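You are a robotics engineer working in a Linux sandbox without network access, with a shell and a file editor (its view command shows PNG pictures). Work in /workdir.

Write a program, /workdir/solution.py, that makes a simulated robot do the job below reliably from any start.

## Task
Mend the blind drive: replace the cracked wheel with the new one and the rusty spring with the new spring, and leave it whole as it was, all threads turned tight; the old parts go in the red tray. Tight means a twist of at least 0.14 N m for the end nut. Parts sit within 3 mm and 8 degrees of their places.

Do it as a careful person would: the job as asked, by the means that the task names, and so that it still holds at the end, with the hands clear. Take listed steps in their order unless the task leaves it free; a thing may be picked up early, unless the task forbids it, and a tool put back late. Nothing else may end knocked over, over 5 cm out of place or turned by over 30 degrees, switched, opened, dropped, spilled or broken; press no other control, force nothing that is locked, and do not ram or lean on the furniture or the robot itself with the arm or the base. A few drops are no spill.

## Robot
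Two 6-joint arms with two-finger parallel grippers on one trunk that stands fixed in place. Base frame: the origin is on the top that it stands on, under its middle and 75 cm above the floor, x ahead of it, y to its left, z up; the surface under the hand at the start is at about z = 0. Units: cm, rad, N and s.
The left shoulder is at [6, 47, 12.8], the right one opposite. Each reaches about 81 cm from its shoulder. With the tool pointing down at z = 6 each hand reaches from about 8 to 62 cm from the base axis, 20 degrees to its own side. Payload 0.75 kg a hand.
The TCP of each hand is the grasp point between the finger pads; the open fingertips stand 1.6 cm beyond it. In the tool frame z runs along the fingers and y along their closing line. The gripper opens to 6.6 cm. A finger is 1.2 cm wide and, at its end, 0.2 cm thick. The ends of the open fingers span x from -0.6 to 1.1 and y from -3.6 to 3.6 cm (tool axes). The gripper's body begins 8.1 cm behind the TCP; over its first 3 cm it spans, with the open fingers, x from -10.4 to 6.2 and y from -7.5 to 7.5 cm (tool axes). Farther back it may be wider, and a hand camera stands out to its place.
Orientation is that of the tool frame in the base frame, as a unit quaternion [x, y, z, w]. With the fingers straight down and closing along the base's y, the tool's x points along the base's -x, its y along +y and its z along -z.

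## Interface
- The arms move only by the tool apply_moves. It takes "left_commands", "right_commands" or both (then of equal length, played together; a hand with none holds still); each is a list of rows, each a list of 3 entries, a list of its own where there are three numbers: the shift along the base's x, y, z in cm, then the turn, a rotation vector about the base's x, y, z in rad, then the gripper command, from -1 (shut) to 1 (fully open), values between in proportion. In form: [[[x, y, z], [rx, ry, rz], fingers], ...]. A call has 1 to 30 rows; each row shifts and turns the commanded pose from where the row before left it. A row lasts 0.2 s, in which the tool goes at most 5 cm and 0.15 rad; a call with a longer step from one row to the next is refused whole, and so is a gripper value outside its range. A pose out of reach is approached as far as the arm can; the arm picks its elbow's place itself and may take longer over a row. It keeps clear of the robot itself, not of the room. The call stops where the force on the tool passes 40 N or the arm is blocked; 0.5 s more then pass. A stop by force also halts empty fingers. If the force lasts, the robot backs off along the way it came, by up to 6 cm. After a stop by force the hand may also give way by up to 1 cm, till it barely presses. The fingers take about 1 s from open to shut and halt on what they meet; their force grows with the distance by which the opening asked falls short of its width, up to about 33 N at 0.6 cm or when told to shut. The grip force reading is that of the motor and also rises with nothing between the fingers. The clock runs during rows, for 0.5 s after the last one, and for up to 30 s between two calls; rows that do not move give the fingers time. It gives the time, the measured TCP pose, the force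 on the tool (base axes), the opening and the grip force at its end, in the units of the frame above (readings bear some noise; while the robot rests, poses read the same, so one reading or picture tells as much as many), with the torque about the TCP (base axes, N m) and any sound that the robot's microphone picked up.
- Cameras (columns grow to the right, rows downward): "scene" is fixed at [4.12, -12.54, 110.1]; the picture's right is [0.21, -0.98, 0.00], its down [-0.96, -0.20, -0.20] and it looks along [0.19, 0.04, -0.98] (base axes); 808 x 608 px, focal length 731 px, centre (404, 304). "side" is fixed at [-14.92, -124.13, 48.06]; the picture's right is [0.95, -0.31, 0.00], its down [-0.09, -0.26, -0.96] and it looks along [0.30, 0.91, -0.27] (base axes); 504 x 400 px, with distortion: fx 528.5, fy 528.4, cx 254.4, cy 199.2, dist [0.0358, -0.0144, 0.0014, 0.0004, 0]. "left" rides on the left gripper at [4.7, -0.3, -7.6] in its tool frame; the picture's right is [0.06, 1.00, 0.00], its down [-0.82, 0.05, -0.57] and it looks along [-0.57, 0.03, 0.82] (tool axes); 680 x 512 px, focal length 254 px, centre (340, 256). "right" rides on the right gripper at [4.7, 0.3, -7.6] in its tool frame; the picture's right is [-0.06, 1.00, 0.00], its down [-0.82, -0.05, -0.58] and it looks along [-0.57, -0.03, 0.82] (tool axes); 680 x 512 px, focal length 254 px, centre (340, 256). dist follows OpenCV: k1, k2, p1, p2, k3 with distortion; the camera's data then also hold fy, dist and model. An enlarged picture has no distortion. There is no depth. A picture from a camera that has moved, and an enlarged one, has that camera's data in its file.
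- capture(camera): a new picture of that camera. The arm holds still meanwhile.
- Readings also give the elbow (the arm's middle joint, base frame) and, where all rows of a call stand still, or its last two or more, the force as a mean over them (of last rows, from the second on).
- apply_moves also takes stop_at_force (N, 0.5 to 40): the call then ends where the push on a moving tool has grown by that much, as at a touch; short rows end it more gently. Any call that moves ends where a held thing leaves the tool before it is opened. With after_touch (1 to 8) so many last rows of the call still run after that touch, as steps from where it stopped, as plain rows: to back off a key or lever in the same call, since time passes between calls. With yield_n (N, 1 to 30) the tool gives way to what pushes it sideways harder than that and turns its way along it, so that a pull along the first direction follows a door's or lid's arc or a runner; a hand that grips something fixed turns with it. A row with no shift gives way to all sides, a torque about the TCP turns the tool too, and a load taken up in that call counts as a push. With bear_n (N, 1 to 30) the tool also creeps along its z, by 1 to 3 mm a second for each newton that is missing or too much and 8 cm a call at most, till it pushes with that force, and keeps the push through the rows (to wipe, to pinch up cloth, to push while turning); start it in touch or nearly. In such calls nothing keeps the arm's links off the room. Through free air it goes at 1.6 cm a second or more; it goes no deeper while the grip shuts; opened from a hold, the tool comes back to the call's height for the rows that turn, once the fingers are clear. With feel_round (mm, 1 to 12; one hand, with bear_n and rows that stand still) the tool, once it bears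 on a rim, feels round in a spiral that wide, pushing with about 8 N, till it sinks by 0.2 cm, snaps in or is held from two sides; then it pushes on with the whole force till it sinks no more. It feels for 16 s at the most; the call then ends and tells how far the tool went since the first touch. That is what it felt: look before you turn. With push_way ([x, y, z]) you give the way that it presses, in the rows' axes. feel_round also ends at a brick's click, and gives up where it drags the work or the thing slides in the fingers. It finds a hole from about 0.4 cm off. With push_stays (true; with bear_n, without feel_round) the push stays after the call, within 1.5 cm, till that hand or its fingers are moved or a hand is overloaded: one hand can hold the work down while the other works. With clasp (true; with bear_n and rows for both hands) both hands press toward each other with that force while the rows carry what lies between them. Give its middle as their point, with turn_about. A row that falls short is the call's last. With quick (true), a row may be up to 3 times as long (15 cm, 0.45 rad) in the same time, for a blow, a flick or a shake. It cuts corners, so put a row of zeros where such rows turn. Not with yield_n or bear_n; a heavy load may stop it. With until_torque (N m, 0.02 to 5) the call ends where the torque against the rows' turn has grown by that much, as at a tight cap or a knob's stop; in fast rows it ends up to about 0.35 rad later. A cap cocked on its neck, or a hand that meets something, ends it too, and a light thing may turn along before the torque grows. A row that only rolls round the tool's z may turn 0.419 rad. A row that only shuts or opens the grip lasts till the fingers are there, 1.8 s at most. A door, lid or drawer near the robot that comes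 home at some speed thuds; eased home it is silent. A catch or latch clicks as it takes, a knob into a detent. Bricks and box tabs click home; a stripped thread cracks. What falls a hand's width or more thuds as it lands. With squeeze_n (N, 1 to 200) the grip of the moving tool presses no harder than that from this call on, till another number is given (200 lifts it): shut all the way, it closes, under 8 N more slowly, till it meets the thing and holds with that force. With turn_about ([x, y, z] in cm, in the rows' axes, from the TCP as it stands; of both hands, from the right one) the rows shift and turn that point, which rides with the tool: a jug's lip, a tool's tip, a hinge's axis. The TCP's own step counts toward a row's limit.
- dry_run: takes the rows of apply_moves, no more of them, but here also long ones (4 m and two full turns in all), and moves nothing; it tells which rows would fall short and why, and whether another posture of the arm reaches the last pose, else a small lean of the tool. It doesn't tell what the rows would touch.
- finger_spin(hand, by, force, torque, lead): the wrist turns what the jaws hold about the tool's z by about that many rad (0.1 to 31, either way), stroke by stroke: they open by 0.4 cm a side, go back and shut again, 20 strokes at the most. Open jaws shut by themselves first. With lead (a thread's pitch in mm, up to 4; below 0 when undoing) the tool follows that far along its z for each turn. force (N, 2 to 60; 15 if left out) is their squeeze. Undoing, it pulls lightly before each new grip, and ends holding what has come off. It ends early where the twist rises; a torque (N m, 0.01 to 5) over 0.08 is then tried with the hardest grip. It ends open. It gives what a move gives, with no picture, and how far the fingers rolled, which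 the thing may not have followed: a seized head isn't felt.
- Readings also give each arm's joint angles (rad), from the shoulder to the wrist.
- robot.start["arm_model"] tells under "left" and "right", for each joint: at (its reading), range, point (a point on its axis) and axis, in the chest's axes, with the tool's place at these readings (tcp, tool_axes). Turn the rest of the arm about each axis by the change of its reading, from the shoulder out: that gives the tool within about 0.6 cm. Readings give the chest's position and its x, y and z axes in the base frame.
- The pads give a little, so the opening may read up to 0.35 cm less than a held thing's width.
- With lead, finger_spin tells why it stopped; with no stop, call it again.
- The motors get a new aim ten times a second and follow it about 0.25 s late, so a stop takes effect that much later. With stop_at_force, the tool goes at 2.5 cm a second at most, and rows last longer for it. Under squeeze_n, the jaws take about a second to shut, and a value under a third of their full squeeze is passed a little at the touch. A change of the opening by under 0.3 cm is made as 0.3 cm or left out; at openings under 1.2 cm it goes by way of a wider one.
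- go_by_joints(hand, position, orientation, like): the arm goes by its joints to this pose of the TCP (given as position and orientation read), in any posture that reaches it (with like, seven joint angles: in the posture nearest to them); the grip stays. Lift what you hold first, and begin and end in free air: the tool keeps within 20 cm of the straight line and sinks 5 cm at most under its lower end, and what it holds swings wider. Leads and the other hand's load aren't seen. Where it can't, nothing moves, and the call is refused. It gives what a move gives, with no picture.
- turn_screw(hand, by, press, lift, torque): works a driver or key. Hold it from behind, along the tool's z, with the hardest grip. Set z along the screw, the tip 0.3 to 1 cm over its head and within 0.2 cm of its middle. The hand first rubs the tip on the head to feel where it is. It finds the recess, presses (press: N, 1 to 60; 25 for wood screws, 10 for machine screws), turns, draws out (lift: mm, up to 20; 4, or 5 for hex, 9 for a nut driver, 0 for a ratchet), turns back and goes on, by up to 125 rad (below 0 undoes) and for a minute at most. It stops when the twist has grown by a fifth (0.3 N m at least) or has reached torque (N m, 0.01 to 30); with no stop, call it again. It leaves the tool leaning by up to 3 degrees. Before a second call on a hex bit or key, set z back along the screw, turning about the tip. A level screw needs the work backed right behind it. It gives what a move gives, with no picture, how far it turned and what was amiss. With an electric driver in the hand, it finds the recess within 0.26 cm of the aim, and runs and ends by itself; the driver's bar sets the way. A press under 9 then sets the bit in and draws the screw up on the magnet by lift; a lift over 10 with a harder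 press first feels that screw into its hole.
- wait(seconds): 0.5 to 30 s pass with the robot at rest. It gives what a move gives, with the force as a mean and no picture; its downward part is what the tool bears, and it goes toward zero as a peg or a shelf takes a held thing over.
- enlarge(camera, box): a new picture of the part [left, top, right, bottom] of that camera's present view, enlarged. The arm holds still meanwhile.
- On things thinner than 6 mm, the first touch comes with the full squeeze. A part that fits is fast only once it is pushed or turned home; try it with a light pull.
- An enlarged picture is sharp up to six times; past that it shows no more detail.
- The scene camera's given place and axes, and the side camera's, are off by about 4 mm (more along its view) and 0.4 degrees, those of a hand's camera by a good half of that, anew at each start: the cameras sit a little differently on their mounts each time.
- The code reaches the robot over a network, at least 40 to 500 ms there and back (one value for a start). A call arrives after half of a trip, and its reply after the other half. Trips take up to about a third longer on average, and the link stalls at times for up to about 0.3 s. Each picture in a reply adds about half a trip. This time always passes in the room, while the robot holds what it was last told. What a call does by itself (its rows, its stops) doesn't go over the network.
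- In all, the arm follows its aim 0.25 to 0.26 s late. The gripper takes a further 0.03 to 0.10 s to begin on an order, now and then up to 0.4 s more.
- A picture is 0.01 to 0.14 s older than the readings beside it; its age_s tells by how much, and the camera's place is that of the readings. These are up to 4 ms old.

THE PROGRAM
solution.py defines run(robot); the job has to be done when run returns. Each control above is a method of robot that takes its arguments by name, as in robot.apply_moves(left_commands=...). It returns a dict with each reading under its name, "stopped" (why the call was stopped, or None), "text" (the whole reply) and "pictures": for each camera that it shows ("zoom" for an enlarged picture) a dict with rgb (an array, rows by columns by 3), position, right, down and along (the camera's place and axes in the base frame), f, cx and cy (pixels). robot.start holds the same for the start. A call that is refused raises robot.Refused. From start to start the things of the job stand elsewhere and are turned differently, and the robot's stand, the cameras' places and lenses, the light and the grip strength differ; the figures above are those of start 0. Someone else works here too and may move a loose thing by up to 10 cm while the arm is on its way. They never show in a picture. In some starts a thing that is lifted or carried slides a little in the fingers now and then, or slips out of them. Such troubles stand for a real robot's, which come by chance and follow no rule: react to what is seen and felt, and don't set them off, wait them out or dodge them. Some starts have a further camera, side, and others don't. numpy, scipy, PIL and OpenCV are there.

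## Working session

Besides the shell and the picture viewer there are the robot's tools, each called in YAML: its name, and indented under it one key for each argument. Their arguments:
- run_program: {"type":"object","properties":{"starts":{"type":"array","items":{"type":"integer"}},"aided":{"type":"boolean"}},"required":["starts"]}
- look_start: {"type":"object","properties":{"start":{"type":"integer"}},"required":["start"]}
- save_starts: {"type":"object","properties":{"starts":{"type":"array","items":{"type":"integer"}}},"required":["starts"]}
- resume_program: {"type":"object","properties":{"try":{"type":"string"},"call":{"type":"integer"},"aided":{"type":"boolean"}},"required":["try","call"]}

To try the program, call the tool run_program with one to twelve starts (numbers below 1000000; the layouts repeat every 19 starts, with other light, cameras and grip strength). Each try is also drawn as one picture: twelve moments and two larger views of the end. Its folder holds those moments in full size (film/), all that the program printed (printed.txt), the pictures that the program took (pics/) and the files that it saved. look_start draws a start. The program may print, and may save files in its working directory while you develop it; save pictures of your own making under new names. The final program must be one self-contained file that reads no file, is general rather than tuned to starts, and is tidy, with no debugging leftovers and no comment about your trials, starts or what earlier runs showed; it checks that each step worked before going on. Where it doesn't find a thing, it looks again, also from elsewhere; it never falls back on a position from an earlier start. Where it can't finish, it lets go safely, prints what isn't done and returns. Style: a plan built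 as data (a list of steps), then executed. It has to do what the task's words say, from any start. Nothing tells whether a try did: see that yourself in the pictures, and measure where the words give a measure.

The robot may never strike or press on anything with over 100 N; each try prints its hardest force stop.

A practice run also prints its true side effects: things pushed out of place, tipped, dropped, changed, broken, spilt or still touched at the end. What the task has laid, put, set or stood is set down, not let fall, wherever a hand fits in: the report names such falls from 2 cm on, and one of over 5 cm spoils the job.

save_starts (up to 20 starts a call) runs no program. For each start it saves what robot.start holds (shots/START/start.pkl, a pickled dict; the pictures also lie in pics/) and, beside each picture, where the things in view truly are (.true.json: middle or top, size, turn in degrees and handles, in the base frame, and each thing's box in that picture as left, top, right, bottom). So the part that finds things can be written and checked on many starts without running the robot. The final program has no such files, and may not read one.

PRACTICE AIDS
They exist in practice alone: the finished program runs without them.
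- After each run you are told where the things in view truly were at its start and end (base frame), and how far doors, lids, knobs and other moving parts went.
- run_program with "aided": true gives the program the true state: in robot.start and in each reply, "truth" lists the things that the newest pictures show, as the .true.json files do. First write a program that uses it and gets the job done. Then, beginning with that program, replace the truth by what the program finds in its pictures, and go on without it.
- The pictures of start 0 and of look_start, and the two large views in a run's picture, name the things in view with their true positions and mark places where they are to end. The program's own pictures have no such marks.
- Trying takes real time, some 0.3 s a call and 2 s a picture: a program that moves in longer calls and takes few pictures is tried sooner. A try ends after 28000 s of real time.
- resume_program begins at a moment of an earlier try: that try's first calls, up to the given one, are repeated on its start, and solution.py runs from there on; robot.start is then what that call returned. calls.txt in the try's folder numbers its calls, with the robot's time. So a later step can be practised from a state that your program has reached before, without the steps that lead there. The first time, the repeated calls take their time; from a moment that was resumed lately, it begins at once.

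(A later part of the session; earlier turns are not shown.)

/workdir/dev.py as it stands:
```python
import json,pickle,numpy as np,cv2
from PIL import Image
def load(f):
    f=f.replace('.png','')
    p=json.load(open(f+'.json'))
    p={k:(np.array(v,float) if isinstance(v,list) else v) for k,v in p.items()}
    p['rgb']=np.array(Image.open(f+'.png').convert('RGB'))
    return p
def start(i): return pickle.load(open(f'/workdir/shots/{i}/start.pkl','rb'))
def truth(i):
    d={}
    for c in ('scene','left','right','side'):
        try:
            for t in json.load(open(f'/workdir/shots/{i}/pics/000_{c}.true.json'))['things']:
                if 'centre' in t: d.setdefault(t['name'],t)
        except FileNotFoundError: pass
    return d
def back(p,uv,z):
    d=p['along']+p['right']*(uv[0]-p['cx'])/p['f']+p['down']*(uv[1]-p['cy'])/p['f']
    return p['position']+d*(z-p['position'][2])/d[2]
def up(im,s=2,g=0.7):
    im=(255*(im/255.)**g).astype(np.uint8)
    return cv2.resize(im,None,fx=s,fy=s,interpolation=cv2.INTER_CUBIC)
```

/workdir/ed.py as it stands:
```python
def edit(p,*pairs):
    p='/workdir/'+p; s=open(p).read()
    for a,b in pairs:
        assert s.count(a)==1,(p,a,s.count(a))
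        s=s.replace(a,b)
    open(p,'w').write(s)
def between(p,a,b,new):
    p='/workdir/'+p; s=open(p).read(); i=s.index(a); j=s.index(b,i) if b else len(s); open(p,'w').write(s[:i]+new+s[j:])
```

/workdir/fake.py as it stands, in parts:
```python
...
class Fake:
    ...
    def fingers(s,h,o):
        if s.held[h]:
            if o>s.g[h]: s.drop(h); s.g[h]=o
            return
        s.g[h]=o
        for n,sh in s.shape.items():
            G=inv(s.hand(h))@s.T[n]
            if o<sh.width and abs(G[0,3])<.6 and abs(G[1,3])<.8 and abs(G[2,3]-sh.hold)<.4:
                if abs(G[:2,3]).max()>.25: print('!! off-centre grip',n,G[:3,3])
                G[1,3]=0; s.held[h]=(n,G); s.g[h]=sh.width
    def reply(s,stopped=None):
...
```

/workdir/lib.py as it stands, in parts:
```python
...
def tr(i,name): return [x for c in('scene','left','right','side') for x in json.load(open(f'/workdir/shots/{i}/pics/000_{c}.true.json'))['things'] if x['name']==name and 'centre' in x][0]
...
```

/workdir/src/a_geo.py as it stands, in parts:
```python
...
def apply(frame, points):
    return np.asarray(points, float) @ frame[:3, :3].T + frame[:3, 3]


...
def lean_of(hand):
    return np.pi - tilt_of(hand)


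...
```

```bash
cd /workdir && grep -n "new wheel" /tmp/fk3/trace.txt | head -12 | cut -c1-170; grep -A14 -m1 "new wheel table" /tmp/fk3/trace.txt | cut -c1-170; python3 - <<'E'
import sys; sys.path.insert(0,'/workdir')
from lib import *
print(tr(3,'new wheel'),tr(0,'new wheel'))
E
```

```text
213:[189] ===== new wheel unknown -> pin
215:[192]    see new wheel find_part 0.81 228 at [ 1.99 24.49 -0.33] tilt [-0. -0.] off [-0.3  2.1 -7.6  0.  -0.  -0. ]
216:[192]    see new wheel find_part 0.81 228 at [ 1.99 24.49 -0.33] tilt [-0. -0.] off [ -0.3   2.1  -7.6 -10.9   6.3  -0. ]
217:[192] ===== new wheel table -> pin
222:[197]    see new wheel inspect 0.76 144 at [ 2.4  23.69  0.13] tilt [ 0.5 -0.3] off [ 3.8 -5.9 -3.   0.3  0.5  0. ]
223:[197]    see new wheel inspect 0.76 144 at [ 2.39 23.69  0.13] tilt [ 0.6 -0.3] off [  3.8  -5.9  -3.    0.3 -12.    0. ]
232:[204] ===== new wheel table -> pin
234:[206]    see new wheel inspect 0.75 151 at [ 2.4  23.69  0.13] tilt [ 0.5 -0.1] off [ 0.   0.  -0.   0.1  0.5  0. ]
235:[206]    see new wheel inspect 0.75 150 at [ 2.4  23.69  0.13] tilt [ 0.5 -0.1] off [  0.    0.   -0.    0.1 -12.1  -0.1]
244:[213] ===== new wheel table -> pin
246:[215]    see new wheel inspect 0.72 144 at [ 2.4  23.69  0.12] tilt [ 0.5 -0.1] off [ 0.   0.  -0.1  0.1  0.5  0. ]
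247:[215]    see new wheel inspect 0.72 145 at [ 2.4  23.69  0.12] tilt [ 0.5 -0.1] off [ -0.    0.   -0.1   0.1 -12.1  -0. ]
[192] ===== new wheel table -> pin
[193] l move [23.11  0.72 19.6 ]  miss [ 0.1  0.1  0.1 -0.  -0.   0.1] F [0 0 0] open 6.6
[194]    see block 0.92 388 at [25.15 -3.3   0.66] tilt [ 0.1 -1. ] off [ 2.7  6.3  0.6  1.   0.1 -0.3]
[195]    see block 0.91 386 at [24.99 -4.16  0.55] tilt [-0.1  0.4] off [ 0.   0.4 -0.5 -0.4 -0.1 -0. ]
[196] l move [ 2.74 24.09  7.  ]  miss [ 0.  -0.2  0.1  0.2  0.   0. ] F [0 0 0] open 6.6
[197]    see new wheel inspect 0.76 144 at [ 2.4  23.69  0.13] tilt [ 0.5 -0.3] off [ 3.8 -5.9 -3.   0.3  0.5  0. ]
[197]    see new wheel inspect 0.76 144 at [ 2.39 23.69  0.13] tilt [ 0.6 -0.3] off [  3.8  -5.9  -3.    0.3 -12.    0. ]
[198] l move [ 3.12 23.5   5.18]  miss [ 0.4 -0.3  0.  -0.2 -0.1  0.2] F [0 0 0] open 4.1
[199] l move [ 3.12 23.5   4.13]  miss [-0.2  0.2 -0.5 -0.2 -0.  -0.1] F [0 0 0] open 4.1
[200] l move [ 3.12 23.5   3.53]  miss [ 0.1 -0.3  0.3  0.1 -0.1 -0. ] F [0 0 0] open 4.1
[201] l move [ 3.12 23.5   3.23]  miss [-0.3 -0.   0.2  0.   0.1 -0.1] F [0 0 0] open 4.1
[202] l fingers (0,) 0.0
[202] ===== recover
[203] l fingers (np.float64(3.0),) 3.0
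[204] l move [ 3.09 23.54 16.5 ] touch miss [ 0.   0.2  0.7  0.   0.  -0.2] F [0 0 0] open 3.0
{'name': 'new wheel', 'centre': [10.6, 21.8, 1.3], 'size': [4.8, 4.8, 2.6], 'yaw': 131.0, 'tilt': 0, 'foot_top_z': [0.0, 2.6], 'box': [245, 326, 280, 360]} {'name': 'new wheel', 'centre': [13.9, 19.0, 1.8], 'size': [4.8, 4.8, 2.6], 'yaw': -159.0, 'tilt': 14, 'foot_top_z': [-0.2, 3.8], 'box': [189, 330, 223, 363]}
```

```bash
cd /workdir && python3 - <<'E'
from ed import *
edit('fake.py',("""            if o<sh.width and abs(G[0,3])<.6 and abs(G[1,3])<.8 and abs(G[2,3]-sh.hold)<.4:
                if abs(G[:2,3]).max()>.25: print('!! off-centre grip',n,G[:3,3])
""","""            c=apply(G,(0,0,sh.tip+.3+.6*lean_of(inv(G))))
            if o<sh.width and abs(c[0])<.6 and abs(c[1])<.8 and abs(c[2]-1.33)<.4:
                if abs(c[:2]).max()>.25: print('!! off-centre grip',n,c)
"""))
E
python3 fake.py 3 "move:new wheel:150:-8:2" 2>&1 | tail -6
```

```text
** moved ['move', 'new wheel', '150', '-8', '2']
The blind drive is mended.
calls 489 pictures 73 sim 783 s real 38 s nut turned -0.46
cracked wheel [2.34 0.05 0.4 ]; new wheel [-0.   0.   2.8]; rusty spring [-3.39  0.04  0.4 ]; new spring [-0.    0.    5.35]; tube adapter [-0.    0.    4.12]; brass collar [-0.    0.    7.64]; end nut [-0.    0.    8.61]
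```

run_program:
  starts: [7612,7613,7614,7615,7616,7617,7618,7604,7603,7607,7600,7610]

```text
start 7612: the program ran to its end; ended at 935 s after 541 calls; force stops 0; side effects: none; picture: runs/025_start7612/film.png
truly, at the start (base frame, cm): blind bracket block middle [30.2, -4.4, 5.8], turned -130.0 degrees; chain guard middle [30.2, -4.4, 3.9], turned -130.0 degrees; new wheel middle [17.9, 24.8, 1.9], turned 10.0 degrees; new spring middle [35.8, 25.2, 1.5], turned 88.0 degrees; tube adapter middle [30.2, -4.4, 6.5], turned -130.0 degrees; brass collar middle [30.2, -4.4, 8.7], turned -130.0 degrees; end nut middle [30.2, -4.4, 10.0], turned -130.0 degrees; cracked wheel middle [30.2, -4.4, 4.7], turned -130.0 degrees; red tray top [23.8, -24.4, 1.0], turned -89.0 degrees; green work board middle [30.5, 3.6, 0.3], turned -89.0 degrees; red tray middle [23.8, -24.4, 1.7], turned -89.0 degrees; blind drive leaflet middle [58.8, 4.2, 13.3], turned -94.0 degrees; square bowl middle [59.1, -46.7, 2.2], turned -102.0 degrees
truly, at the end (base frame, cm): blind bracket block middle [30.0, -4.7, 5.8], turned -131.0 degrees; chain guard middle [30.0, -4.7, 3.9], turned -131.0 degrees; new wheel middle [30.0, -4.6, 4.7], turned 34.0 degrees; new spring middle [30.0, -4.6, 6.9], turned -146.0 degrees; tube adapter middle [30.0, -4.7, 6.5], turned -131.0 degrees; brass collar middle [30.0, -4.6, 8.8], turned -101.0 degrees; end nut middle [30.0, -4.7, 10.0], turned -180.0 degrees; cracked wheel middle [23.8, -26.4, 2.3], turned -135.0 degrees; rusty spring middle [23.8, -20.7, 1.9], turned -107.0 degrees; red tray top [23.8, -24.3, 1.0], turned -90.0 degrees; red tray middle [23.8, -24.3, 1.7], turned -90.0 degrees; wire rack middle [51.9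, 65.4, 8.6], turned -98.0 degrees; square bowl middle [59.1, -46.7, 2.2], turned -102.0 degrees
The blind drive is mended.

start 7613: the program ran to its end; ended at 1015 s after 517 calls; force stops 0; side effects: none; picture: runs/025_start7613/film.png
truly, at the start (base frame, cm): blind bracket block middle [28.4, 2.1, 5.8], turned -78.0 degrees; chain guard middle [28.4, 2.1, 3.9], turned -78.0 degrees; new wheel middle [14.3, 23.8, 1.9], turned 74.0 degrees; new spring middle [35.2, 19.4, 1.5], turned -128.0 degrees; tube adapter middle [28.4, 2.1, 6.5], turned -78.0 degrees; brass collar middle [28.4, 2.1, 8.7], turned -78.0 degrees; end nut middle [28.4, 2.1, 10.0], turned -78.0 degrees; cracked wheel middle [28.4, 2.1, 4.7], turned -78.0 degrees; red tray top [18.6, -23.5, 1.0], turned -94.0 degrees; green work board middle [27.6, 3.9, 0.3], turned -94.0 degrees; blind drive leaflet middle [56.8, -0.9, 13.3], turned -89.0 degrees; red tray middle [18.6, -23.5, 1.7], turned -94.0 degrees; square bowl middle [44.0, 57.8, 17.1], turned -81.0 degrees
truly, at the end (base frame, cm): blind bracket block middle [28.3, 2.3, 5.8], turned -78.0 degrees; chain guard middle [28.3, 2.4, 3.9], turned -78.0 degrees; new wheel middle [28.3, 2.3, 4.7], turned 86.0 degrees; new spring middle [28.3, 2.4, 6.9], turned -145.0 degrees; tube adapter middle [28.3, 2.3, 6.5], turned -78.0 degrees; brass collar middle [28.3, 2.4, 8.8], turned -78.0 degrees; end nut middle [28.3, 2.3, 10.0], turned -151.0 degrees; cracked wheel middle [18.6, -25.4, 2.3], turned -138.0 degrees; rusty spring middle [18.8, -20.1, 1.9], turned 69.0 degrees; red tray top [18.6, -23.3, 1.0], turned -94.0 degrees; square bowl middle [44.0, 57.8, 17.1], turned -81.0 degrees; red tray middle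 [18.6, -23.3, 1.7], turned -94.0 degrees; wire rack middle [49.4, 64.8, 8.6], turned -93.0 degrees; square bowl middle [44.1, 70.9, 17.2], turned -99.0 degrees; square bowl middle [54.9, -51.5, 2.2], turned -60.0 degrees; square bowl middle [53.6, 70.1, 17.1], turned -84.0 degrees
The blind drive is mended.

start 7614: the program ran to its end; ended at 854 s after 534 calls; force stops 0; side effects: none; picture: runs/025_start7614/film.png
truly, at the start (base frame, cm): blind bracket block middle [29.3, 0.4, 5.8], turned -49.0 degrees; chain guard middle [29.3, 0.4, 3.9], turned -49.0 degrees; new wheel middle [15.0, 20.9, 1.9], turned 161.0 degrees; new spring middle [35.9, 17.6, 1.5], turned -128.0 degrees; tube adapter middle [29.3, 0.4, 6.5], turned -49.0 degrees; brass collar middle [29.3, 0.4, 8.7], turned -49.0 degrees; end nut middle [29.3, 0.4, 10.0], turned -49.0 degrees; cracked wheel middle [29.3, 0.4, 4.7], turned -49.0 degrees; red tray top [23.0, -27.5, 1.0], turned -87.0 degrees; green work board middle [28.6, 0.8, 0.3], turned -87.0 degrees; red tray middle [23.0, -27.5, 1.7], turned -87.0 degrees; blind drive leaflet middle [56.8, 0.0, 13.3], turned -90.0 degrees; square bowl middle [45.3, 50.2, 17.1], turned -78.0 degrees
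truly, at the end (base frame, cm): blind bracket block middle [29.3, 0.5, 5.8], turned -49.0 degrees; chain guard middle [29.3, 0.5, 3.9], turned -49.0 degrees; new wheel middle [29.3, 0.5, 4.7], turned 167.0 degrees; new spring middle [29.3, 0.5, 6.9], turned -146.0 degrees; tube adapter middle [29.3, 0.5, 6.5], turned -50.0 degrees; brass collar middle [29.3, 0.5, 8.8], turned -102.0 degrees; end nut middle [29.3, 0.5, 10.0], turned -143.0 degrees; cracked wheel middle [23.4, -30.0, 2.3], turned -105.0 degrees; rusty spring middle [23.3, -24.4, 1.9], turned -104.0 degrees; red tray top [23.1, -27.5, 1.0], turned -87.0 degrees; square bowl middle [45.3, 50.2, 17.1], turned -78.0 degrees; red tray middle [23.1, -27.5, 1.7], turned -87.0 degrees; square bowl middle [44.8, 63.3, 17.2], turned -96.0 degrees; wire rack middle [50.4, 57.5, 8.6], turned -90.0 degrees; square bowl middle [51.2, -49.9, 2.2], turned -126.0 degrees; square bowl middle [54.3, 62.9, 17.1], turned -81.0 degrees
rusty spring: it is not where it was
The blind drive is mended.

start 7615: the program ran to its end; ended at 831 s after 518 calls; force stops 0; side effects: none; picture: runs/025_start7615/film.png
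truly, at the start (base frame, cm): blind bracket block middle [32.7, 4.4, 5.8], turned -80.0 degrees; chain guard middle [32.7, 4.4, 3.9], turned -80.0 degrees; new wheel middle [19.0, 25.7, 1.9], turned 178.0 degrees; new spring middle [28.0, 21.4, 1.5], turned -167.0 degrees; tube adapter middle [32.7, 4.4, 6.5], turned -80.0 degrees; brass collar middle [32.7, 4.4, 8.7], turned -80.0 degrees; end nut middle [32.7, 4.4, 10.0], turned -80.0 degrees; cracked wheel middle [32.7, 4.4, 4.7], turned -80.0 degrees; red tray top [19.2, -26.3, 1.0], turned -91.0 degrees; green work board middle [26.7, 1.6, 0.3], turned -91.0 degrees; blind drive leaflet middle [57.1, 0.8, 13.3], turned -92.0 degrees; red tray middle [19.2, -26.3, 1.7], turned -91.0 degrees; square bowl middle [49.0, 50.3, 17.1], turned -79.0 degrees
truly, at the end (base frame, cm): blind bracket block middle [32.7, 4.5, 5.8], turned -80.0 degrees; chain guard middle [32.7, 4.5, 3.9], turned -80.0 degrees; new wheel middle [32.7, 4.4, 4.7], turned -170.0 degrees; new spring middle [32.7, 4.5, 6.9], turned 174.0 degrees; tube adapter middle [32.7, 4.5, 6.5], turned -79.0 degrees; brass collar middle [32.7, 4.5, 8.8], turned -79.0 degrees; end nut middle [32.7, 4.5, 10.0], turned 172.0 degrees; cracked wheel middle [19.9, -28.9, 2.3], turned -90.0 degrees; rusty spring middle [19.3, -22.9, 1.9], turned 15.0 degrees; red tray top [19.3, -26.2, 1.0], turned -91.0 degrees; square bowl middle [49.0, 50.3, 17.1], turned -79.0 degrees; red tray middle [19.3, -26.2, 1.7], turned -91.0 degrees; square bowl middle [48.8, 63.3, 17.2], turned -97.0 degrees; wire rack middle [54.3, 57.4, 8.6], turned -91.0 degrees; square bowl middle [54.0, -43.7, 2.2], turned -98.0 degrees; square bowl middle [58.3, 62.8, 17.1], turned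 -82.0 degrees
rusty spring: it is not where it was
rusty spring: it is not where it was
The blind drive is mended.

start 7616: the program ran to its end; ended at 911 s after 564 calls; force stops 0; side effects: none; picture: runs/025_start7616/film.png
truly, at the start (base frame, cm): blind bracket block middle [37.0, 15.9, 5.8], turned -96.0 degrees; chain guard middle [37.0, 15.9, 3.9], turned -96.0 degrees; new wheel middle [24.3, 24.0, 1.9], turned 27.0 degrees; new spring middle [32.7, 6.0, 1.5], turned -171.0 degrees; tube adapter middle [37.0, 15.9, 6.5], turned -96.0 degrees; brass collar middle [37.0, 15.9, 8.7], turned -96.0 degrees; end nut middle [37.0, 15.9, 10.0], turned -96.0 degrees; cracked wheel middle [37.0, 15.9, 4.7], turned -96.0 degrees; red tray top [17.5, -27.5, 1.0], turned -95.0 degrees; green work board middle [27.1, -0.3, 0.3], turned -95.0 degrees; square bowl middle [44.8, 50.3, 17.1], turned -74.0 degrees; blind drive leaflet middle [57.0, 2.2, 13.3], turned -89.0 degrees; red tray middle [17.5, -27.5, 1.7], turned -95.0 degrees; square bowl middle [43.4, 63.3, 17.2], turned -92.0 degrees; wire rack middle [49.4, 57.9, 8.6], turned -86.0 degrees; square bowl middle [53.0, 63.6, 17.1], turned -77.0 degrees
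truly, at the end (base frame, cm): blind bracket block middle [37.0, 15.9, 5.8], turned -96.0 degrees; chain guard middle [37.0, 15.9, 3.9], turned -96.0 degrees; new wheel middle [37.0, 15.9, 4.7], turned 82.0 degrees; new spring middle [37.0, 15.9, 6.9], turned -119.0 degrees; tube adapter middle [37.0, 15.9, 6.5], turned -103.0 degrees; brass collar middle [37.0, 15.9, 8.8], turned -106.0 degrees; end nut middle [37.0, 15.9, 10.0], turned -169.0 degrees; cracked wheel middle [17.3, -29.5, 2.3], turned -111.0 degrees; rusty spring middle [17.9, -23.9, 1.9], turned -96.0 degrees; red tray top [17.5, -27.3, 1.0], turned -95.0 degrees; square bowl middle [44.8, 50.3, 17.1], turned -74.0 degrees; square bowl middle [43.4, 63.3, 17.2], turned -92.0 degrees; red tray middle [17.5, -27.3, 1.7], turned -95.0 degrees; wire rack middle [49.4, 57.9, 8.6], turned -86.0 degrees; square bowl middle [51.6, -46.9, 2.2], turned -58.0 degrees; square bowl middle [53.0, 63.6, 17.1], turned -77.0 degrees
new wheel: it caught on the pin
The blind drive is mended.

start 7617: the program ran to its end; ended at 761 s after 495 calls; force stops 0; side effects: none; picture: runs/025_start7617/film.png
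truly, at the start (base frame, cm): blind bracket block middle [26.6, 8.3, 5.8], turned -94.0 degrees; chain guard middle [26.6, 8.3, 3.9], turned -94.0 degrees; new wheel middle [21.7, 24.6, 1.9], turned 158.0 degrees; new spring middle [32.1, 26.1, 1.5], turned 166.0 degrees; tube adapter middle [26.6, 8.3, 6.5], turned -94.0 degrees; brass collar middle [26.6, 8.3, 8.7], turned -94.0 degrees; end nut middle [26.6, 8.3, 10.0], turned -94.0 degrees; cracked wheel middle [26.6, 8.3, 4.7], turned -94.0 degrees; red tray top [27.3, -23.8, 1.0], turned -89.0 degrees; green work board middle [34.1, 4.3, 0.3], turned -89.0 degrees; red tray middle [27.3, -23.8, 1.7], turned -89.0 degrees; blind drive leaflet middle [61.6, -0.9, 13.3], turned -89.0 degrees; square bowl middle [55.6, -40.5, 2.2], turned -79.0 degrees
truly, at the end (base frame, cm): blind bracket block middle [26.5, 8.4, 5.8], turned -94.0 degrees; chain guard middle [26.6, 8.4, 3.9], turned -95.0 degrees; new wheel middle [26.6, 8.4, 4.7], turned 151.0 degrees; new spring middle [26.6, 8.4, 6.9], turned 144.0 degrees; tube adapter middle [26.6, 8.4, 6.5], turned -96.0 degrees; brass collar middle [26.5, 8.5, 8.8], turned -109.0 degrees; end nut middle [26.5, 8.4, 10.0], turned -171.0 degrees; cracked wheel middle [27.3, -25.7, 2.3], turned -59.0 degrees; rusty spring middle [27.5, -19.8, 1.9], turned 45.0 degrees; red tray top [27.4, -23.7, 1.0], turned -89.0 degrees; square bowl middle [48.9, 60.7, 17.1], turned -76.0 degrees; red tray middle [27.4, -23.7, 1.7], turned -89.0 degrees; square bowl middle [55.6, -40.5, 2.2], turned -79.0 degrees; square bowl middle [48.0, 73.7, 17.2], turned -94.0 degrees; wire rack middle [53.8, 68.1, 8.6], turned -88.0 degrees; red towel middle [6.6, 74.0, 2.1], its own corners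 [[9.6, 79.1, 0.1], [11.0, 67.7, 0.1], [6.4, 70.2, 3.7], [3.9, 84.6, 0.1]], 27% lying open
The blind drive is mended.

start 7618: the program ran to its end; ended at 1057 s after 520 calls; force stops 0; side effects: none; picture: runs/025_start7618/film.png
truly, at the start (base frame, cm): blind bracket block middle [28.3, 4.1, 5.8], turned -75.0 degrees; chain guard middle [28.3, 4.1, 3.9], turned -75.0 degrees; new wheel middle [17.6, 27.4, 1.8], turned -15.0 degrees; new spring middle [38.2, 9.1, 1.5], turned -161.0 degrees; tube adapter middle [28.3, 4.1, 6.5], turned -75.0 degrees; brass collar middle [28.3, 4.1, 8.8], turned -75.0 degrees; end nut middle [28.3, 4.1, 10.0], turned -75.0 degrees; cracked wheel middle [28.3, 4.1, 4.7], turned -75.0 degrees; red tray top [25.9, -20.4, 1.0], turned -90.0 degrees; green work board middle [33.1, 7.6, 0.3], turned -90.0 degrees; red tray middle [25.9, -20.4, 1.7], turned -90.0 degrees; blind drive leaflet middle [62.2, 7.3, 13.3], turned -90.0 degrees
truly, at the end (base frame, cm): blind bracket block middle [28.0, 4.5, 5.8], turned -75.0 degrees; chain guard middle [28.0, 4.5, 3.9], turned -75.0 degrees; new wheel middle [28.0, 4.5, 4.7], turned 2.0 degrees; new spring middle [28.0, 4.5, 6.9], turned -142.0 degrees; tube adapter middle [28.0, 4.5, 6.5], turned -127.0 degrees; brass collar middle [28.0, 4.5, 8.8], turned -75.0 degrees; end nut middle [28.0, 4.5, 10.0], turned -176.0 degrees; cracked wheel middle [26.0, -22.6, 2.3], turned -95.0 degrees; rusty spring middle [26.0, -16.8, 1.9], turned -91.0 degrees; red tray top [26.0, -20.2, 1.0], turned -90.0 degrees; red tray middle [26.0, -20.2, 1.7], turned -90.0 degrees; wire rack middle [55.3, 67.2, 8.6], turned -95.0 degrees; square bowl middle [59.1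, -38.7, 2.2], turned -117.0 degrees; green work board middle [33.1, 7.6, 0.3], turned -90.0 degrees
tube adapter: it is not where it was
The blind drive is mended.

start 7604: the program ran to its end; ended at 922 s after 579 calls; force stops 0; side effects: none; picture: runs/025_start7604/film.png
truly, at the start (base frame, cm): blind bracket block middle [25.7, -6.5, 5.8], turned -108.0 degrees; chain guard middle [25.7, -6.5, 3.9], turned -108.0 degrees; new wheel middle [24.4, 24.1, 1.9], turned -180.0 degrees; new spring middle [31.4, 22.8, 1.5], turned -137.0 degrees; tube adapter middle [25.7, -6.5, 6.5], turned -108.0 degrees; brass collar middle [25.7, -6.5, 8.7], turned -108.0 degrees; end nut middle [25.7, -6.5, 10.0], turned -108.0 degrees; cracked wheel middle [25.7, -6.5, 4.7], turned -108.0 degrees; red tray top [24.1, -24.5, 1.0], turned -93.0 degrees; green work board middle [32.6, 3.1, 0.3], turned -93.0 degrees; red tray middle [24.1, -24.5, 1.7], turned -93.0 degrees; blind drive leaflet middle [61.4, 9.6, 13.3], turned -91.0 degrees; square bowl middle [55.6, -43.4, 2.2], turned -99.0 degrees
truly, at the end (base frame, cm): blind bracket block middle [25.1, -7.5, 5.8], turned -109.0 degrees; chain guard middle [25.1, -7.5, 3.9], turned -108.0 degrees; new wheel middle [25.1, -7.5, 4.7], turned 147.0 degrees; new spring middle [25.1, -7.5, 6.9], turned 176.0 degrees; tube adapter middle [25.1, -7.5, 6.5], turned -93.0 degrees; brass collar middle [25.2, -7.5, 8.8], turned -108.0 degrees; end nut middle [25.1, -7.5, 10.0], turned 158.0 degrees; cracked wheel middle [24.0, -27.1, 2.3], turned -122.0 degrees; rusty spring middle [24.6, -21.5, 1.9], turned -89.0 degrees; red tray top [24.1, -24.5, 1.0], turned -93.0 degrees; red tray middle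 [24.1, -24.5, 1.7], turned -93.0 degrees; square bowl middle [51.3, 59.8, 17.1], turned -72.0 degrees; square bowl middle [55.6, -43.4, 2.2], turned -99.0 degrees; square bowl middle [49.5, 72.7, 17.2], turned -90.0 degrees; wire rack middle [55.6, 67.5, 8.6], turned -84.0 degrees
new spring: it met no seat
new spring: it met no ground
The blind drive is mended.

start 7603: the program ran to its end; ended at 854 s after 514 calls; force stops 0; side effects: none; picture: runs/025_start7603/film.png
truly, at the start (base frame, cm): blind bracket block middle [25.2, -4.0, 5.8], turned -97.0 degrees; chain guard middle [25.2, -4.0, 3.9], turned -97.0 degrees; new wheel middle [10.6, 21.8, 1.3], turned 131.0 degrees; new spring middle [28.8, 20.2, 1.5], turned -161.0 degrees; tube adapter middle [25.2, -4.0, 6.5], turned -97.0 degrees; brass collar middle [25.2, -4.0, 8.7], turned -97.0 degrees; end nut middle [25.2, -4.0, 10.0], turned -97.0 degrees; cracked wheel middle [25.2, -4.0, 4.7], turned -97.0 degrees; red tray top [20.2, -26.7, 1.0], turned -93.0 degrees; green work board middle [28.5, 1.0, 0.3], turned -93.0 degrees; blind drive leaflet middle [57.2, 0.4, 13.3], turned -91.0 degrees; red tray middle [20.2, -26.7, 1.7], turned -93.0 degrees
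truly, at the end (base frame, cm): blind bracket block middle [25.1, -4.3, 5.8], turned -98.0 degrees; chain guard middle [25.2, -4.3, 3.9], turned -98.0 degrees; new wheel middle [25.1, -4.2, 4.7], turned -158.0 degrees; new spring middle [25.1, -4.3, 6.9], turned -65.0 degrees; tube adapter middle [25.1, -4.2, 6.5], turned -97.0 degrees; brass collar middle [25.1, -4.3, 8.8], turned -97.0 degrees; end nut middle [25.1, -4.3, 10.0], turned -136.0 degrees; cracked wheel middle [20.0, -29.1, 2.3], turned -107.0 degrees; rusty spring middle [20.5, -23.4, 1.9], turned -77.0 degrees; red tray top [20.3, -26.6, 1.0], turned -93.0 degrees; square bowl middle [41.4, 52.4, 17.1], turned -83.0 degrees; square bowl middle [42.0, 65.4, 17.2], turned -101.0 degrees; wire rack middle [47.0, 59.2, 8.6], turned -95.0 degrees; red tray middle [20.3, -26.6, 1.7], turned -93.0 degrees; square bowl middle [50.1, -49.4, 2.2], turned -100.0 degrees; red towel middle [1.6, 69.0, 2.1], its own corners [[4.6, 74.1, 0.1], [6.0, 62.7, 0.1], [1.4, 65.2, 3.7], [-1.1, 79.6, 0.1]], 27% lying open
new wheel: it is not where it was
The blind drive is mended.

start 7607: the program ran to its end; ended at 800 s after 502 calls; force stops 0; side effects: none; picture: runs/025_start7607/film.png
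truly, at the start (base frame, cm): blind bracket block middle [34.0, 9.8, 5.8], turned -101.0 degrees; chain guard middle [34.0, 9.8, 3.9], turned -101.0 degrees; new wheel middle [11.5, 27.9, 1.3], turned 134.0 degrees; new spring middle [33.8, 29.3, 1.5], turned -155.0 degrees; tube adapter middle [34.0, 9.8, 6.5], turned -101.0 degrees; brass collar middle [34.0, 9.8, 8.8], turned -101.0 degrees; end nut middle [34.0, 9.8, 10.0], turned -101.0 degrees; cracked wheel middle [34.0, 9.8, 4.7], turned -101.0 degrees; red tray top [24.7, -19.1, 1.0], turned -92.0 degrees; green work board middle [32.8, 8.6, 0.3], turned -92.0 degrees; red tray middle [24.7, -19.1, 1.7], turned -92.0 degrees; blind drive leaflet middle [62.7, 12.0, 13.3], turned -90.0 degrees; square bowl middle [47.0, 61.3, 17.1], turned -60.0 degrees
truly, at the end (base frame, cm): blind bracket block middle [33.9, 10.0, 5.8], turned -101.0 degrees; chain guard middle [33.9, 10.0, 3.9], turned -100.0 degrees; new wheel middle [33.9, 10.0, 4.7], turned 137.0 degrees; tube adapter middle [33.9, 10.0, 6.5], turned -101.0 degrees; brass collar middle [33.9, 10.0, 8.8], turned 94.0 degrees; end nut middle [33.9, 10.0, 10.0], turned 163.0 degrees; cracked wheel middle [24.9, -21.2, 2.3], turned -91.0 degrees; rusty spring middle [24.8, -15.3, 1.9], turned -166.0 degrees; red tray top [24.7, -19.0, 1.0], turned -92.0 degrees; square bowl middle [47.0, 61.3, 17.1], turned -60.0 degrees; red tray middle [24.7, -19.0, 1.7], turned -92.0 degrees; square bowl middle [42.5, 73.6, 17.2], turned -78.0 degrees; wire rack middle [49.6, 69.8, 8.6], turned -72.0 degrees; square bowl middle [60.0, -33.3, 2.2], turned -117.0 degrees; square bowl middle [51.7, 76.2, 17.1], turned -63.0 degrees; green work board middle [32.8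, 8.6, 0.3], turned -92.0 degrees
The blind drive is mended.

start 7600: the program ran to its end; ended at 976 s after 521 calls; force stops 0; side effects: none; picture: runs/025_start7600/film.png
truly, at the start (base frame, cm): blind bracket block middle [37.3, 15.5, 5.8], turned -89.0 degrees; chain guard middle [37.3, 15.5, 3.9], turned -89.0 degrees; new wheel middle [13.9, 19.0, 1.8], turned -159.0 degrees; new spring middle [26.2, -0.7, 1.5], turned 13.0 degrees; tube adapter middle [37.3, 15.5, 6.5], turned -89.0 degrees; brass collar middle [37.3, 15.5, 8.8], turned -89.0 degrees; end nut middle [37.3, 15.5, 10.0], turned -89.0 degrees; cracked wheel middle [37.3, 15.5, 4.7], turned -89.0 degrees; red tray top [19.6, -28.3, 1.0], turned -93.0 degrees; green work board middle [28.3, -0.8, 0.3], turned -93.0 degrees; blind drive leaflet middle [57.4, -1.2, 13.3], turned -89.0 degrees; red tray middle [19.6, -28.3, 1.7], turned -93.0 degrees; square bowl middle [48.3, 55.8, 17.1], turned -68.0 degrees
truly, at the end (base frame, cm): blind bracket block middle [37.4, 15.4, 5.8], turned -89.0 degrees; chain guard middle [37.5, 15.4, 3.9], turned -89.0 degrees; new wheel middle [37.5, 15.4, 4.7], turned 114.0 degrees; new spring middle [37.5, 15.4, 6.9], turned 45.0 degrees; tube adapter middle [37.4, 15.4, 6.5], turned -90.0 degrees; brass collar middle [37.5, 15.4, 8.8], turned -74.0 degrees; end nut middle [37.4, 15.4, 10.0], turned -159.0 degrees; cracked wheel middle [19.7, -30.5, 2.3], turned -107.0 degrees; rusty spring middle [19.7, -25.0, 1.9], turned -79.0 degrees; red tray top [19.7, -28.3, 1.0], turned -93.0 degrees; red tray middle [19.7, -28.3, 1.7], turned -93.0 degrees; square bowl middle [54.0, -44.1, 2.2], turned -82.0 degrees; wire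 rack middle [52.0, 63.8, 8.6], turned -80.0 degrees; red towel middle [1.6, 69.0, 2.1], its own corners [[4.6, 74.1, 0.1], [6.0, 62.7, 0.1], [1.4, 65.2, 3.7], [-1.1, 79.6, 0.1]], 27% lying open
The blind drive is mended.

start 7610: the program ran to its end; ended at 881 s after 512 calls; force stops 0; side effects: none; picture: runs/025_start7610/film.png
truly, at the start (base frame, cm): blind bracket block middle [24.2, -8.8, 5.8], turned -77.0 degrees; chain guard middle [24.2, -8.8, 3.9], turned -77.0 degrees; new wheel middle [16.0, 21.2, 1.9], turned 41.0 degrees; new spring middle [35.4, 18.5, 1.5], turned -110.0 degrees; tube adapter middle [24.2, -8.8, 6.5], turned -77.0 degrees; brass collar middle [24.2, -8.8, 8.7], turned -77.0 degrees; end nut middle [24.2, -8.8, 10.0], turned -77.0 degrees; cracked wheel middle [24.2, -8.8, 4.7], turned -77.0 degrees; red tray top [23.2, -28.1, 1.0], turned -88.0 degrees; green work board middle [29.3, 0.1, 0.3], turned -88.0 degrees; red tray middle [23.2, -28.1, 1.7], turned -88.0 degrees; blind drive leaflet middle [57.2, 5.3, 13.3], turned -89.0 degrees; square bowl middle [54.9, -42.4, 2.2], turned -123.0 degrees
truly, at the end (base frame, cm): blind bracket block middle [24.2, -8.8, 5.8], turned -77.0 degrees; chain guard middle [24.2, -8.8, 3.9], turned -77.0 degrees; new wheel middle [24.2, -8.8, 4.7], turned 54.0 degrees; new spring middle [24.2, -8.8, 6.9], turned -45.0 degrees; tube adapter middle [24.2, -8.7, 6.5], turned -76.0 degrees; brass collar middle [24.2, -8.8, 8.8], turned -148.0 degrees; end nut middle [24.2, -8.8, 10.0], turned -176.0 degrees; cracked wheel middle [23.5, -30.0, 2.3], turned -70.0 degrees; rusty spring middle [23.3, -24.4, 1.9], turned -58.0 degrees; red tray top [23.3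, -28.0, 1.0], turned -88.0 degrees; square bowl middle [46.1, 54.8, 17.1], turned -68.0 degrees; red tray middle [23.3, -28.0, 1.7], turned -88.0 degrees; square bowl middle [43.5, 67.5, 17.2], turned -86.0 degrees; wire rack middle [49.9, 62.7, 8.6], turned -80.0 degrees; square bowl middle [54.9, -42.4, 2.2], turned -123.0 degrees; square bowl middle [52.9, 68.8, 17.1], turned -72.0 degrees
The blind drive is mended.
```

```bash
cd /workdir; for s in 7614 7615 7618 7603; do echo == $s; grep -B7 -A9 "===== recover" runs/025_start$s/trace.txt | grep -v "see block" | head -42 | cut -c1-160 | grep -v "roll\|fingers"; done; echo == 7607;  grep "new spring" runs/025_start7607/trace.txt | cut -c1-160
```

```text
== 7614
[165] l move [21.56 -7.44  4.55]  miss [-0.9  1.4 -3.   0.4  0.1  0. ] F [-1. -0. -2.] open 2.98
[166] l move [21.62 -7.33  7.  ]  miss [-1.  -1.6  0.4 -0.3  0.1 -0. ] F [-1.  2. -3.] open 6.58
[167]    see rusty spring inspect 0.66 113 at [21.61 -7.4   0.43] tilt [ 0. -0.] off [-0.2 -0.8 -0.4  0.   0.  -0. ]
[167] ===== rusty spring table -> tray
[168] l move [27.77 43.7  21.  ]  miss [-1.2  2.3  8.1 -0.1 -1.5 -0. ] F [-1.  1. -3.] open 6.58
[170] r move [21.61 -7.4   7.  ]  miss [ 0.7  0.4 -3.8 -0.3  0.2 -0. ] F [0. 0. 2.] open 6.58
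[171]    see rusty spring inspect 0.05 9 at [18.91 -8.78  0.61] tilt [-0.  0.] off [-26.9 -13.8   1.9  -0.   -0.   -0. ]
[171] ===== recover
[173] r move [21.66 -7.37 16.5 ] touch miss [ 0.  -0.3 -1.6 -0.   0.  -0.2] F [ 0. -1. -2.] open 6.58
[173] ===== rusty spring unknown -> tray
[175] r move [ 27.75 -43.72  21.  ]  miss [-2.4 -0.9  4.1  0.2 -0.8  0. ] F [-0.  0. -2.] open 6.58
[177]    see rusty spring find_part 0.82 142 at [16.46 -9.38  0.6 ] tilt [0.2 0. ] off [-0.5  0.2  0.6 -0.   0.2 -0. ]
[177] ===== rusty spring table -> tray
[178] r move [16.51 -9.4   7.  ]  miss [-0.4  0.1 -7.  -0.8  0.3 -0.2] F [-0.  1.  2.] open 6.58
[179]    see rusty spring inspect 0.64 108 at [ 16.75 -10.     0.68] tilt [ 0.1 -0.2] off [ 2.5 -6.   1.4  0.2  0.1 -0. ]
[180] r move [ 16.75 -10.     4.61]  miss [-0.6 -0.3  0.2  0.2  0.   0. ] F [-0. -0.  1.] open 3.08
--
[530] ===== recover
[532] l move [29.59  0.44 16.5 ] touch miss [-0.7  0.3  2.  -0.1  0.  -0. ] F [-4.  7. -3.] open 3.92
[532] ===== recover
[534] l move [27.77 43.7  21.  ]  miss [-2.7  0.8  5.4 -0.1 -1.4 -0.3] F [ 3. -1.  2.] open 5.12
== 7615
[155] ===== rusty spring table -> tray
[156] l move [27.75 43.72 21.  ]  miss [-0.3 -0.5  5.6 -0.2 -1.4 -0.2] F [-1. -0. -2.] open 6.55
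[157] r move [28.65 -3.18 19.6 ]  miss [ 0.1  1.5 -8.9 -1.   0.5 -0.2] F [-4. -6. -3.] open 6.6
[160] r move [21.29 -1.16  7.  ]  miss [-2.  -1.3  0.4  0.  -0.3  0.3] F [2. 0. 1.] open 6.6
[161]    see rusty spring inspect 0.08 13 at [18.99  2.06  0.58] tilt [0. 0.] off [-22.9  32.2   0.7  -0.    0.    0. ]
[161] ===== recover
[163] r move [21.07 -1.3  16.5 ] touch miss [ 0.7  0.7 -1.8 -0.2  0.1 -0.1] F [ 0.  0. -3.] open 6.6
[163] ===== rusty spring unknown -> tray
[164] r move [ 27.73 -43.7   21.  ]  miss [ 0.  -0.2  3.2  0.1 -1.1  0. ] F [-0.  1. -2.] open 6.6
[166]    see rusty spring find_part 0.78 135 at [16.86  8.11  0.77] tilt [ 0.3 -0.1] off [-0.2 -0.7  2.2  0.1  0.3 -0. ]
[166] ===== rusty spring table -> tray
[167] r move [17.08  7.85  7.  ]  miss [-0.1 -0.7 -8.1 -0.7  0.  -0.3] F [0. 0. 1.] open 6.6
[168]    see rusty spring inspect 0.47 80 at [17.57  7.94  0.74] tilt [-0.1 -0.3] off [ 6.9 -2.5  1.8  0.3 -0.1 -0. ]
[168] ===== recover
[170] r move [17.08  7.77 16.5 ] touch miss [ 0.5 -0.7 -5.5 -0.8  0.2  0.3] F [-1. -3. -2.] open 6.6
[170] ===== rusty spring unknown -> tray
[171] r move [ 27.73 -43.7   21.  ]  miss [-0.2 -0.6  3.6 -0.  -0.6  0.4] F [-2.  1. -1.] open 6.6
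[173]    see rusty spring find_part 0.78 135 at [16.86  8.11  0.77] tilt [ 0.3 -0. ] off [-0.2 -0.7  2.2  0.   0.3 -0. ]
[173] ===== rusty spring table -> tray
[174] r move [17.08  7.84  7.  ]  miss [-0.1 -0.4 -3.2 -0.3  0.2 -0.1] F [1. 0. 2.] open 6.6
[175]    see rusty spring inspect 0.56 97 at [17.58  7.99  0.67] tilt [-0.1 -0.5] off [ 7.  -1.9  1.1  0.5 -0.1 -0. ]
[176] r move [17.78  7.94  4.67]  miss [ 1.2 -0.7  0.3  0.   0.  -0.2] F [-2. -5.  0.] open 3.09
--
[514] ===== recover
[516] l move [32.84  4.7  16.5 ] touch miss [-0.5  0.  -0.8 -0.1  0.1  0.2] F [-0.  2. -2.] open 3.87
[516] ===== recover
[518] l move [27.75 43.72 21.  ]  miss [-2.   0.1  4.2  0.  -0.8 -0.1] F [ 3. -0.  1.] open 5.07
== 7618
[329] l move [27.87  4.43 14.11]  miss [-0.1  0.  -0.2 -0.2 -0.1  0.1] F [-2.  5. -1.] open 6.59
[330]    see new spring see_on_pin 0.77 103 at [27.96  4.32  5.78] tilt [-0.2 -0.1] off [-0.3  0.  -0.3  0.1 -0.2  0. ]
[330] ===== tube adapter table -> pin
[331] l move [36.82 15.95  7.  ]  miss [ 0.6 -0.3  1.2 -0.2 -0.2 -0.1] F [ 0. -1.  2.] open 6.59
[332]    see tube adapter inspect 0.01 1 at [36.1  13.91  0.5 ] tilt [0. 0.] off [ -7.2 -20.3  -0.5  -0.    0.    0. ]
[332]    see tube adapter inspect 0.01 2 at [34.62 15.51  1.03] tilt [12.4  0.2] off [-22.   -4.4   4.8  -0.2  -0.1   0. ]
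[332] ===== recover
[334] l move [36.86 15.94 16.5 ] touch miss [ 0.2  0.3  1.7  0.   0.1 -0. ] F [-0. -1. -3.] open 6.59
[334] ===== tube adapter unknown -> pin
[335] l move [27.77 43.71 21.  ]  miss [-0.3  0.1  6.3 -0.1 -1.3 -0.4] F [ 3. -1.  1.] open 6.59
[337]    see tube adapter find_part 0.62 96 at [30.43 19.05  0.52] tilt [ 0.2 -0.6] off [-0.1  0.  -1.   0.6  0.2  0. ]
[337]    see tube adapter find_part 0.54 83 at [30.26 19.25  0.53] tilt [ 2.9 -4.1] off [-1.8  2.  -0.9 -6.9 -3.4  0.1]
[337] ===== tube adapter table -> pin
[338] l move [30.44 19.05  7.  ]  miss [-2.8  1.  -8.4  1.   1.   0. ] F [0. 0. 2.] open 6.59
[339]    see tube adapter inspect 0.65 95 at [29.74 19.05  0.58] tilt [0.4 0.1] off [-7.  -0.  -0.4 -0.1  0.4  0. ]
--
[516] ===== recover
[518] l move [27.85  4.61 16.5 ] touch miss [ 0.3 -0.9 -5.7  0.4  0.2  0.2] F [ 0.  0. -2.] open 3.92
[518] ===== recover
[520] l move [27.77 43.71 21.  ]  miss [-0.4 -0.2  1.2 -0.3 -0.5 -0.1] F [ 2. -2.  0.] open 5.11
== 7603
[221]    see new wheel inspect 0.84 224 at [36.05 -0.86  0.59] tilt [-0.3  0.4] off [-0.5 -0.2  0.7 -0.4 -0.3 -0. ]
[221]    see new wheel inspect 0.84 223 at [36.05 -0.86  0.59] tilt [-0.3  0.5] off [-0.5 -0.2  0.7 11.7  2.9  0.1]
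[221] ===== new wheel table -> pin
[222] l move [27.77 43.72 21.  ]  miss [-2.   0.2  7.5 -0.1 -1.6 -0.2] F [ 3. -2.  2.] open 6.57
[223] r move [36.05 -0.86  7.  ]  miss [ 0.  -0.9 -5.1 -0.4  0.   0.1] F [1. 1. 2.] open 6.59
[224]    see new wheel inspect 0.05 14 at [38.91 -2.74  0.83] tilt [-0.1 -0.3] off [ 28.6 -18.8   2.4   0.3  -0.1  -0. ]
[224]    see new wheel inspect 0.13 33 at [35.13 -3.37  1.05] tilt [ 9.7 14.1] off [ -9.2 -25.1   4.6  -5.3   1.1   0.7]
[224] ===== recover
[226] r move [35.33 -2.05 16.5 ] touch miss [ 0.6  0.9 -3.4 -0.4  0.2 -0.1] F [-3. -4. -2.] open 6.59
[226] ===== new wheel unknown -> pin
[227] r move [ 27.75 -43.7   21.  ]  miss [ 0.4 -0.2  6.8  0.2 -1.2  0.1] F [3. 0. 2.] open 6.59
[229]    see new wheel find_part 0.87 243 at [35.81 -6.48 -0.07] tilt [-0.1 -0. ] off [ 2.5 -1.2 -6.5  0.  -0.1 -0. ]
[229]    see new wheel find_part 0.87 244 at [35.78 -6.46  0.01] tilt [-0.  -0.1] off [  2.3  -1.   -5.8 -10.9   6.3  -0. ]
[229] ===== new wheel table -> pin
[230] r move [35.55 -6.36  7.  ]  miss [-2.  -1.1 -8.5 -0.8  0.8  0.1] F [ 0. -0.  1.] open 6.59
[231]    see new wheel inspect 0.90 241 at [36.7  -6.93  0.56] tilt [-0.5  0.3] off [11.5 -5.6 -0.3 -0.3 -0.5 -0. ]
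--
[510] ===== recover
[512] r move [24.95 -4.15 16.5 ] touch miss [ 0.8 -0.4 -2.2 -0.  -0.2  0. ] F [-0.  0. -3.] open 3.91
[512] ===== recover
[514] r move [ 27.75 -43.7   21.  ]  miss [-1.8 -1.1  1.1  0.1 -1.1  0. ] F [ 0.  0. -2.] open 5.1
== 7607
[285] ===== new spring unknown -> pin
[288]    see new spring find_part 0.66 114 at [34.02 29.54  0.39] tilt [-0.2  0. ] off [ 1.  -0.5 -1.9 -0.  -0.2 -0. ]
[288] ===== new spring table -> pin
[290]    see new spring inspect 0.67 115 at [33.85 29.07  0.58] tilt [-0.4  0.2] off [-0.6 -5.2  0.  -0.2 -0.4 -0. ]
[296] ===== new spring hand -> pin
[322] ===== new spring likely pin -> pin
[324]    see new spring see_on_pin 0.77 103 at [34.08  9.62  5.69] tilt [-0.4 -0.3] off [-1.3  0.6 -1.1  0.3 -0.4  0. ]
```

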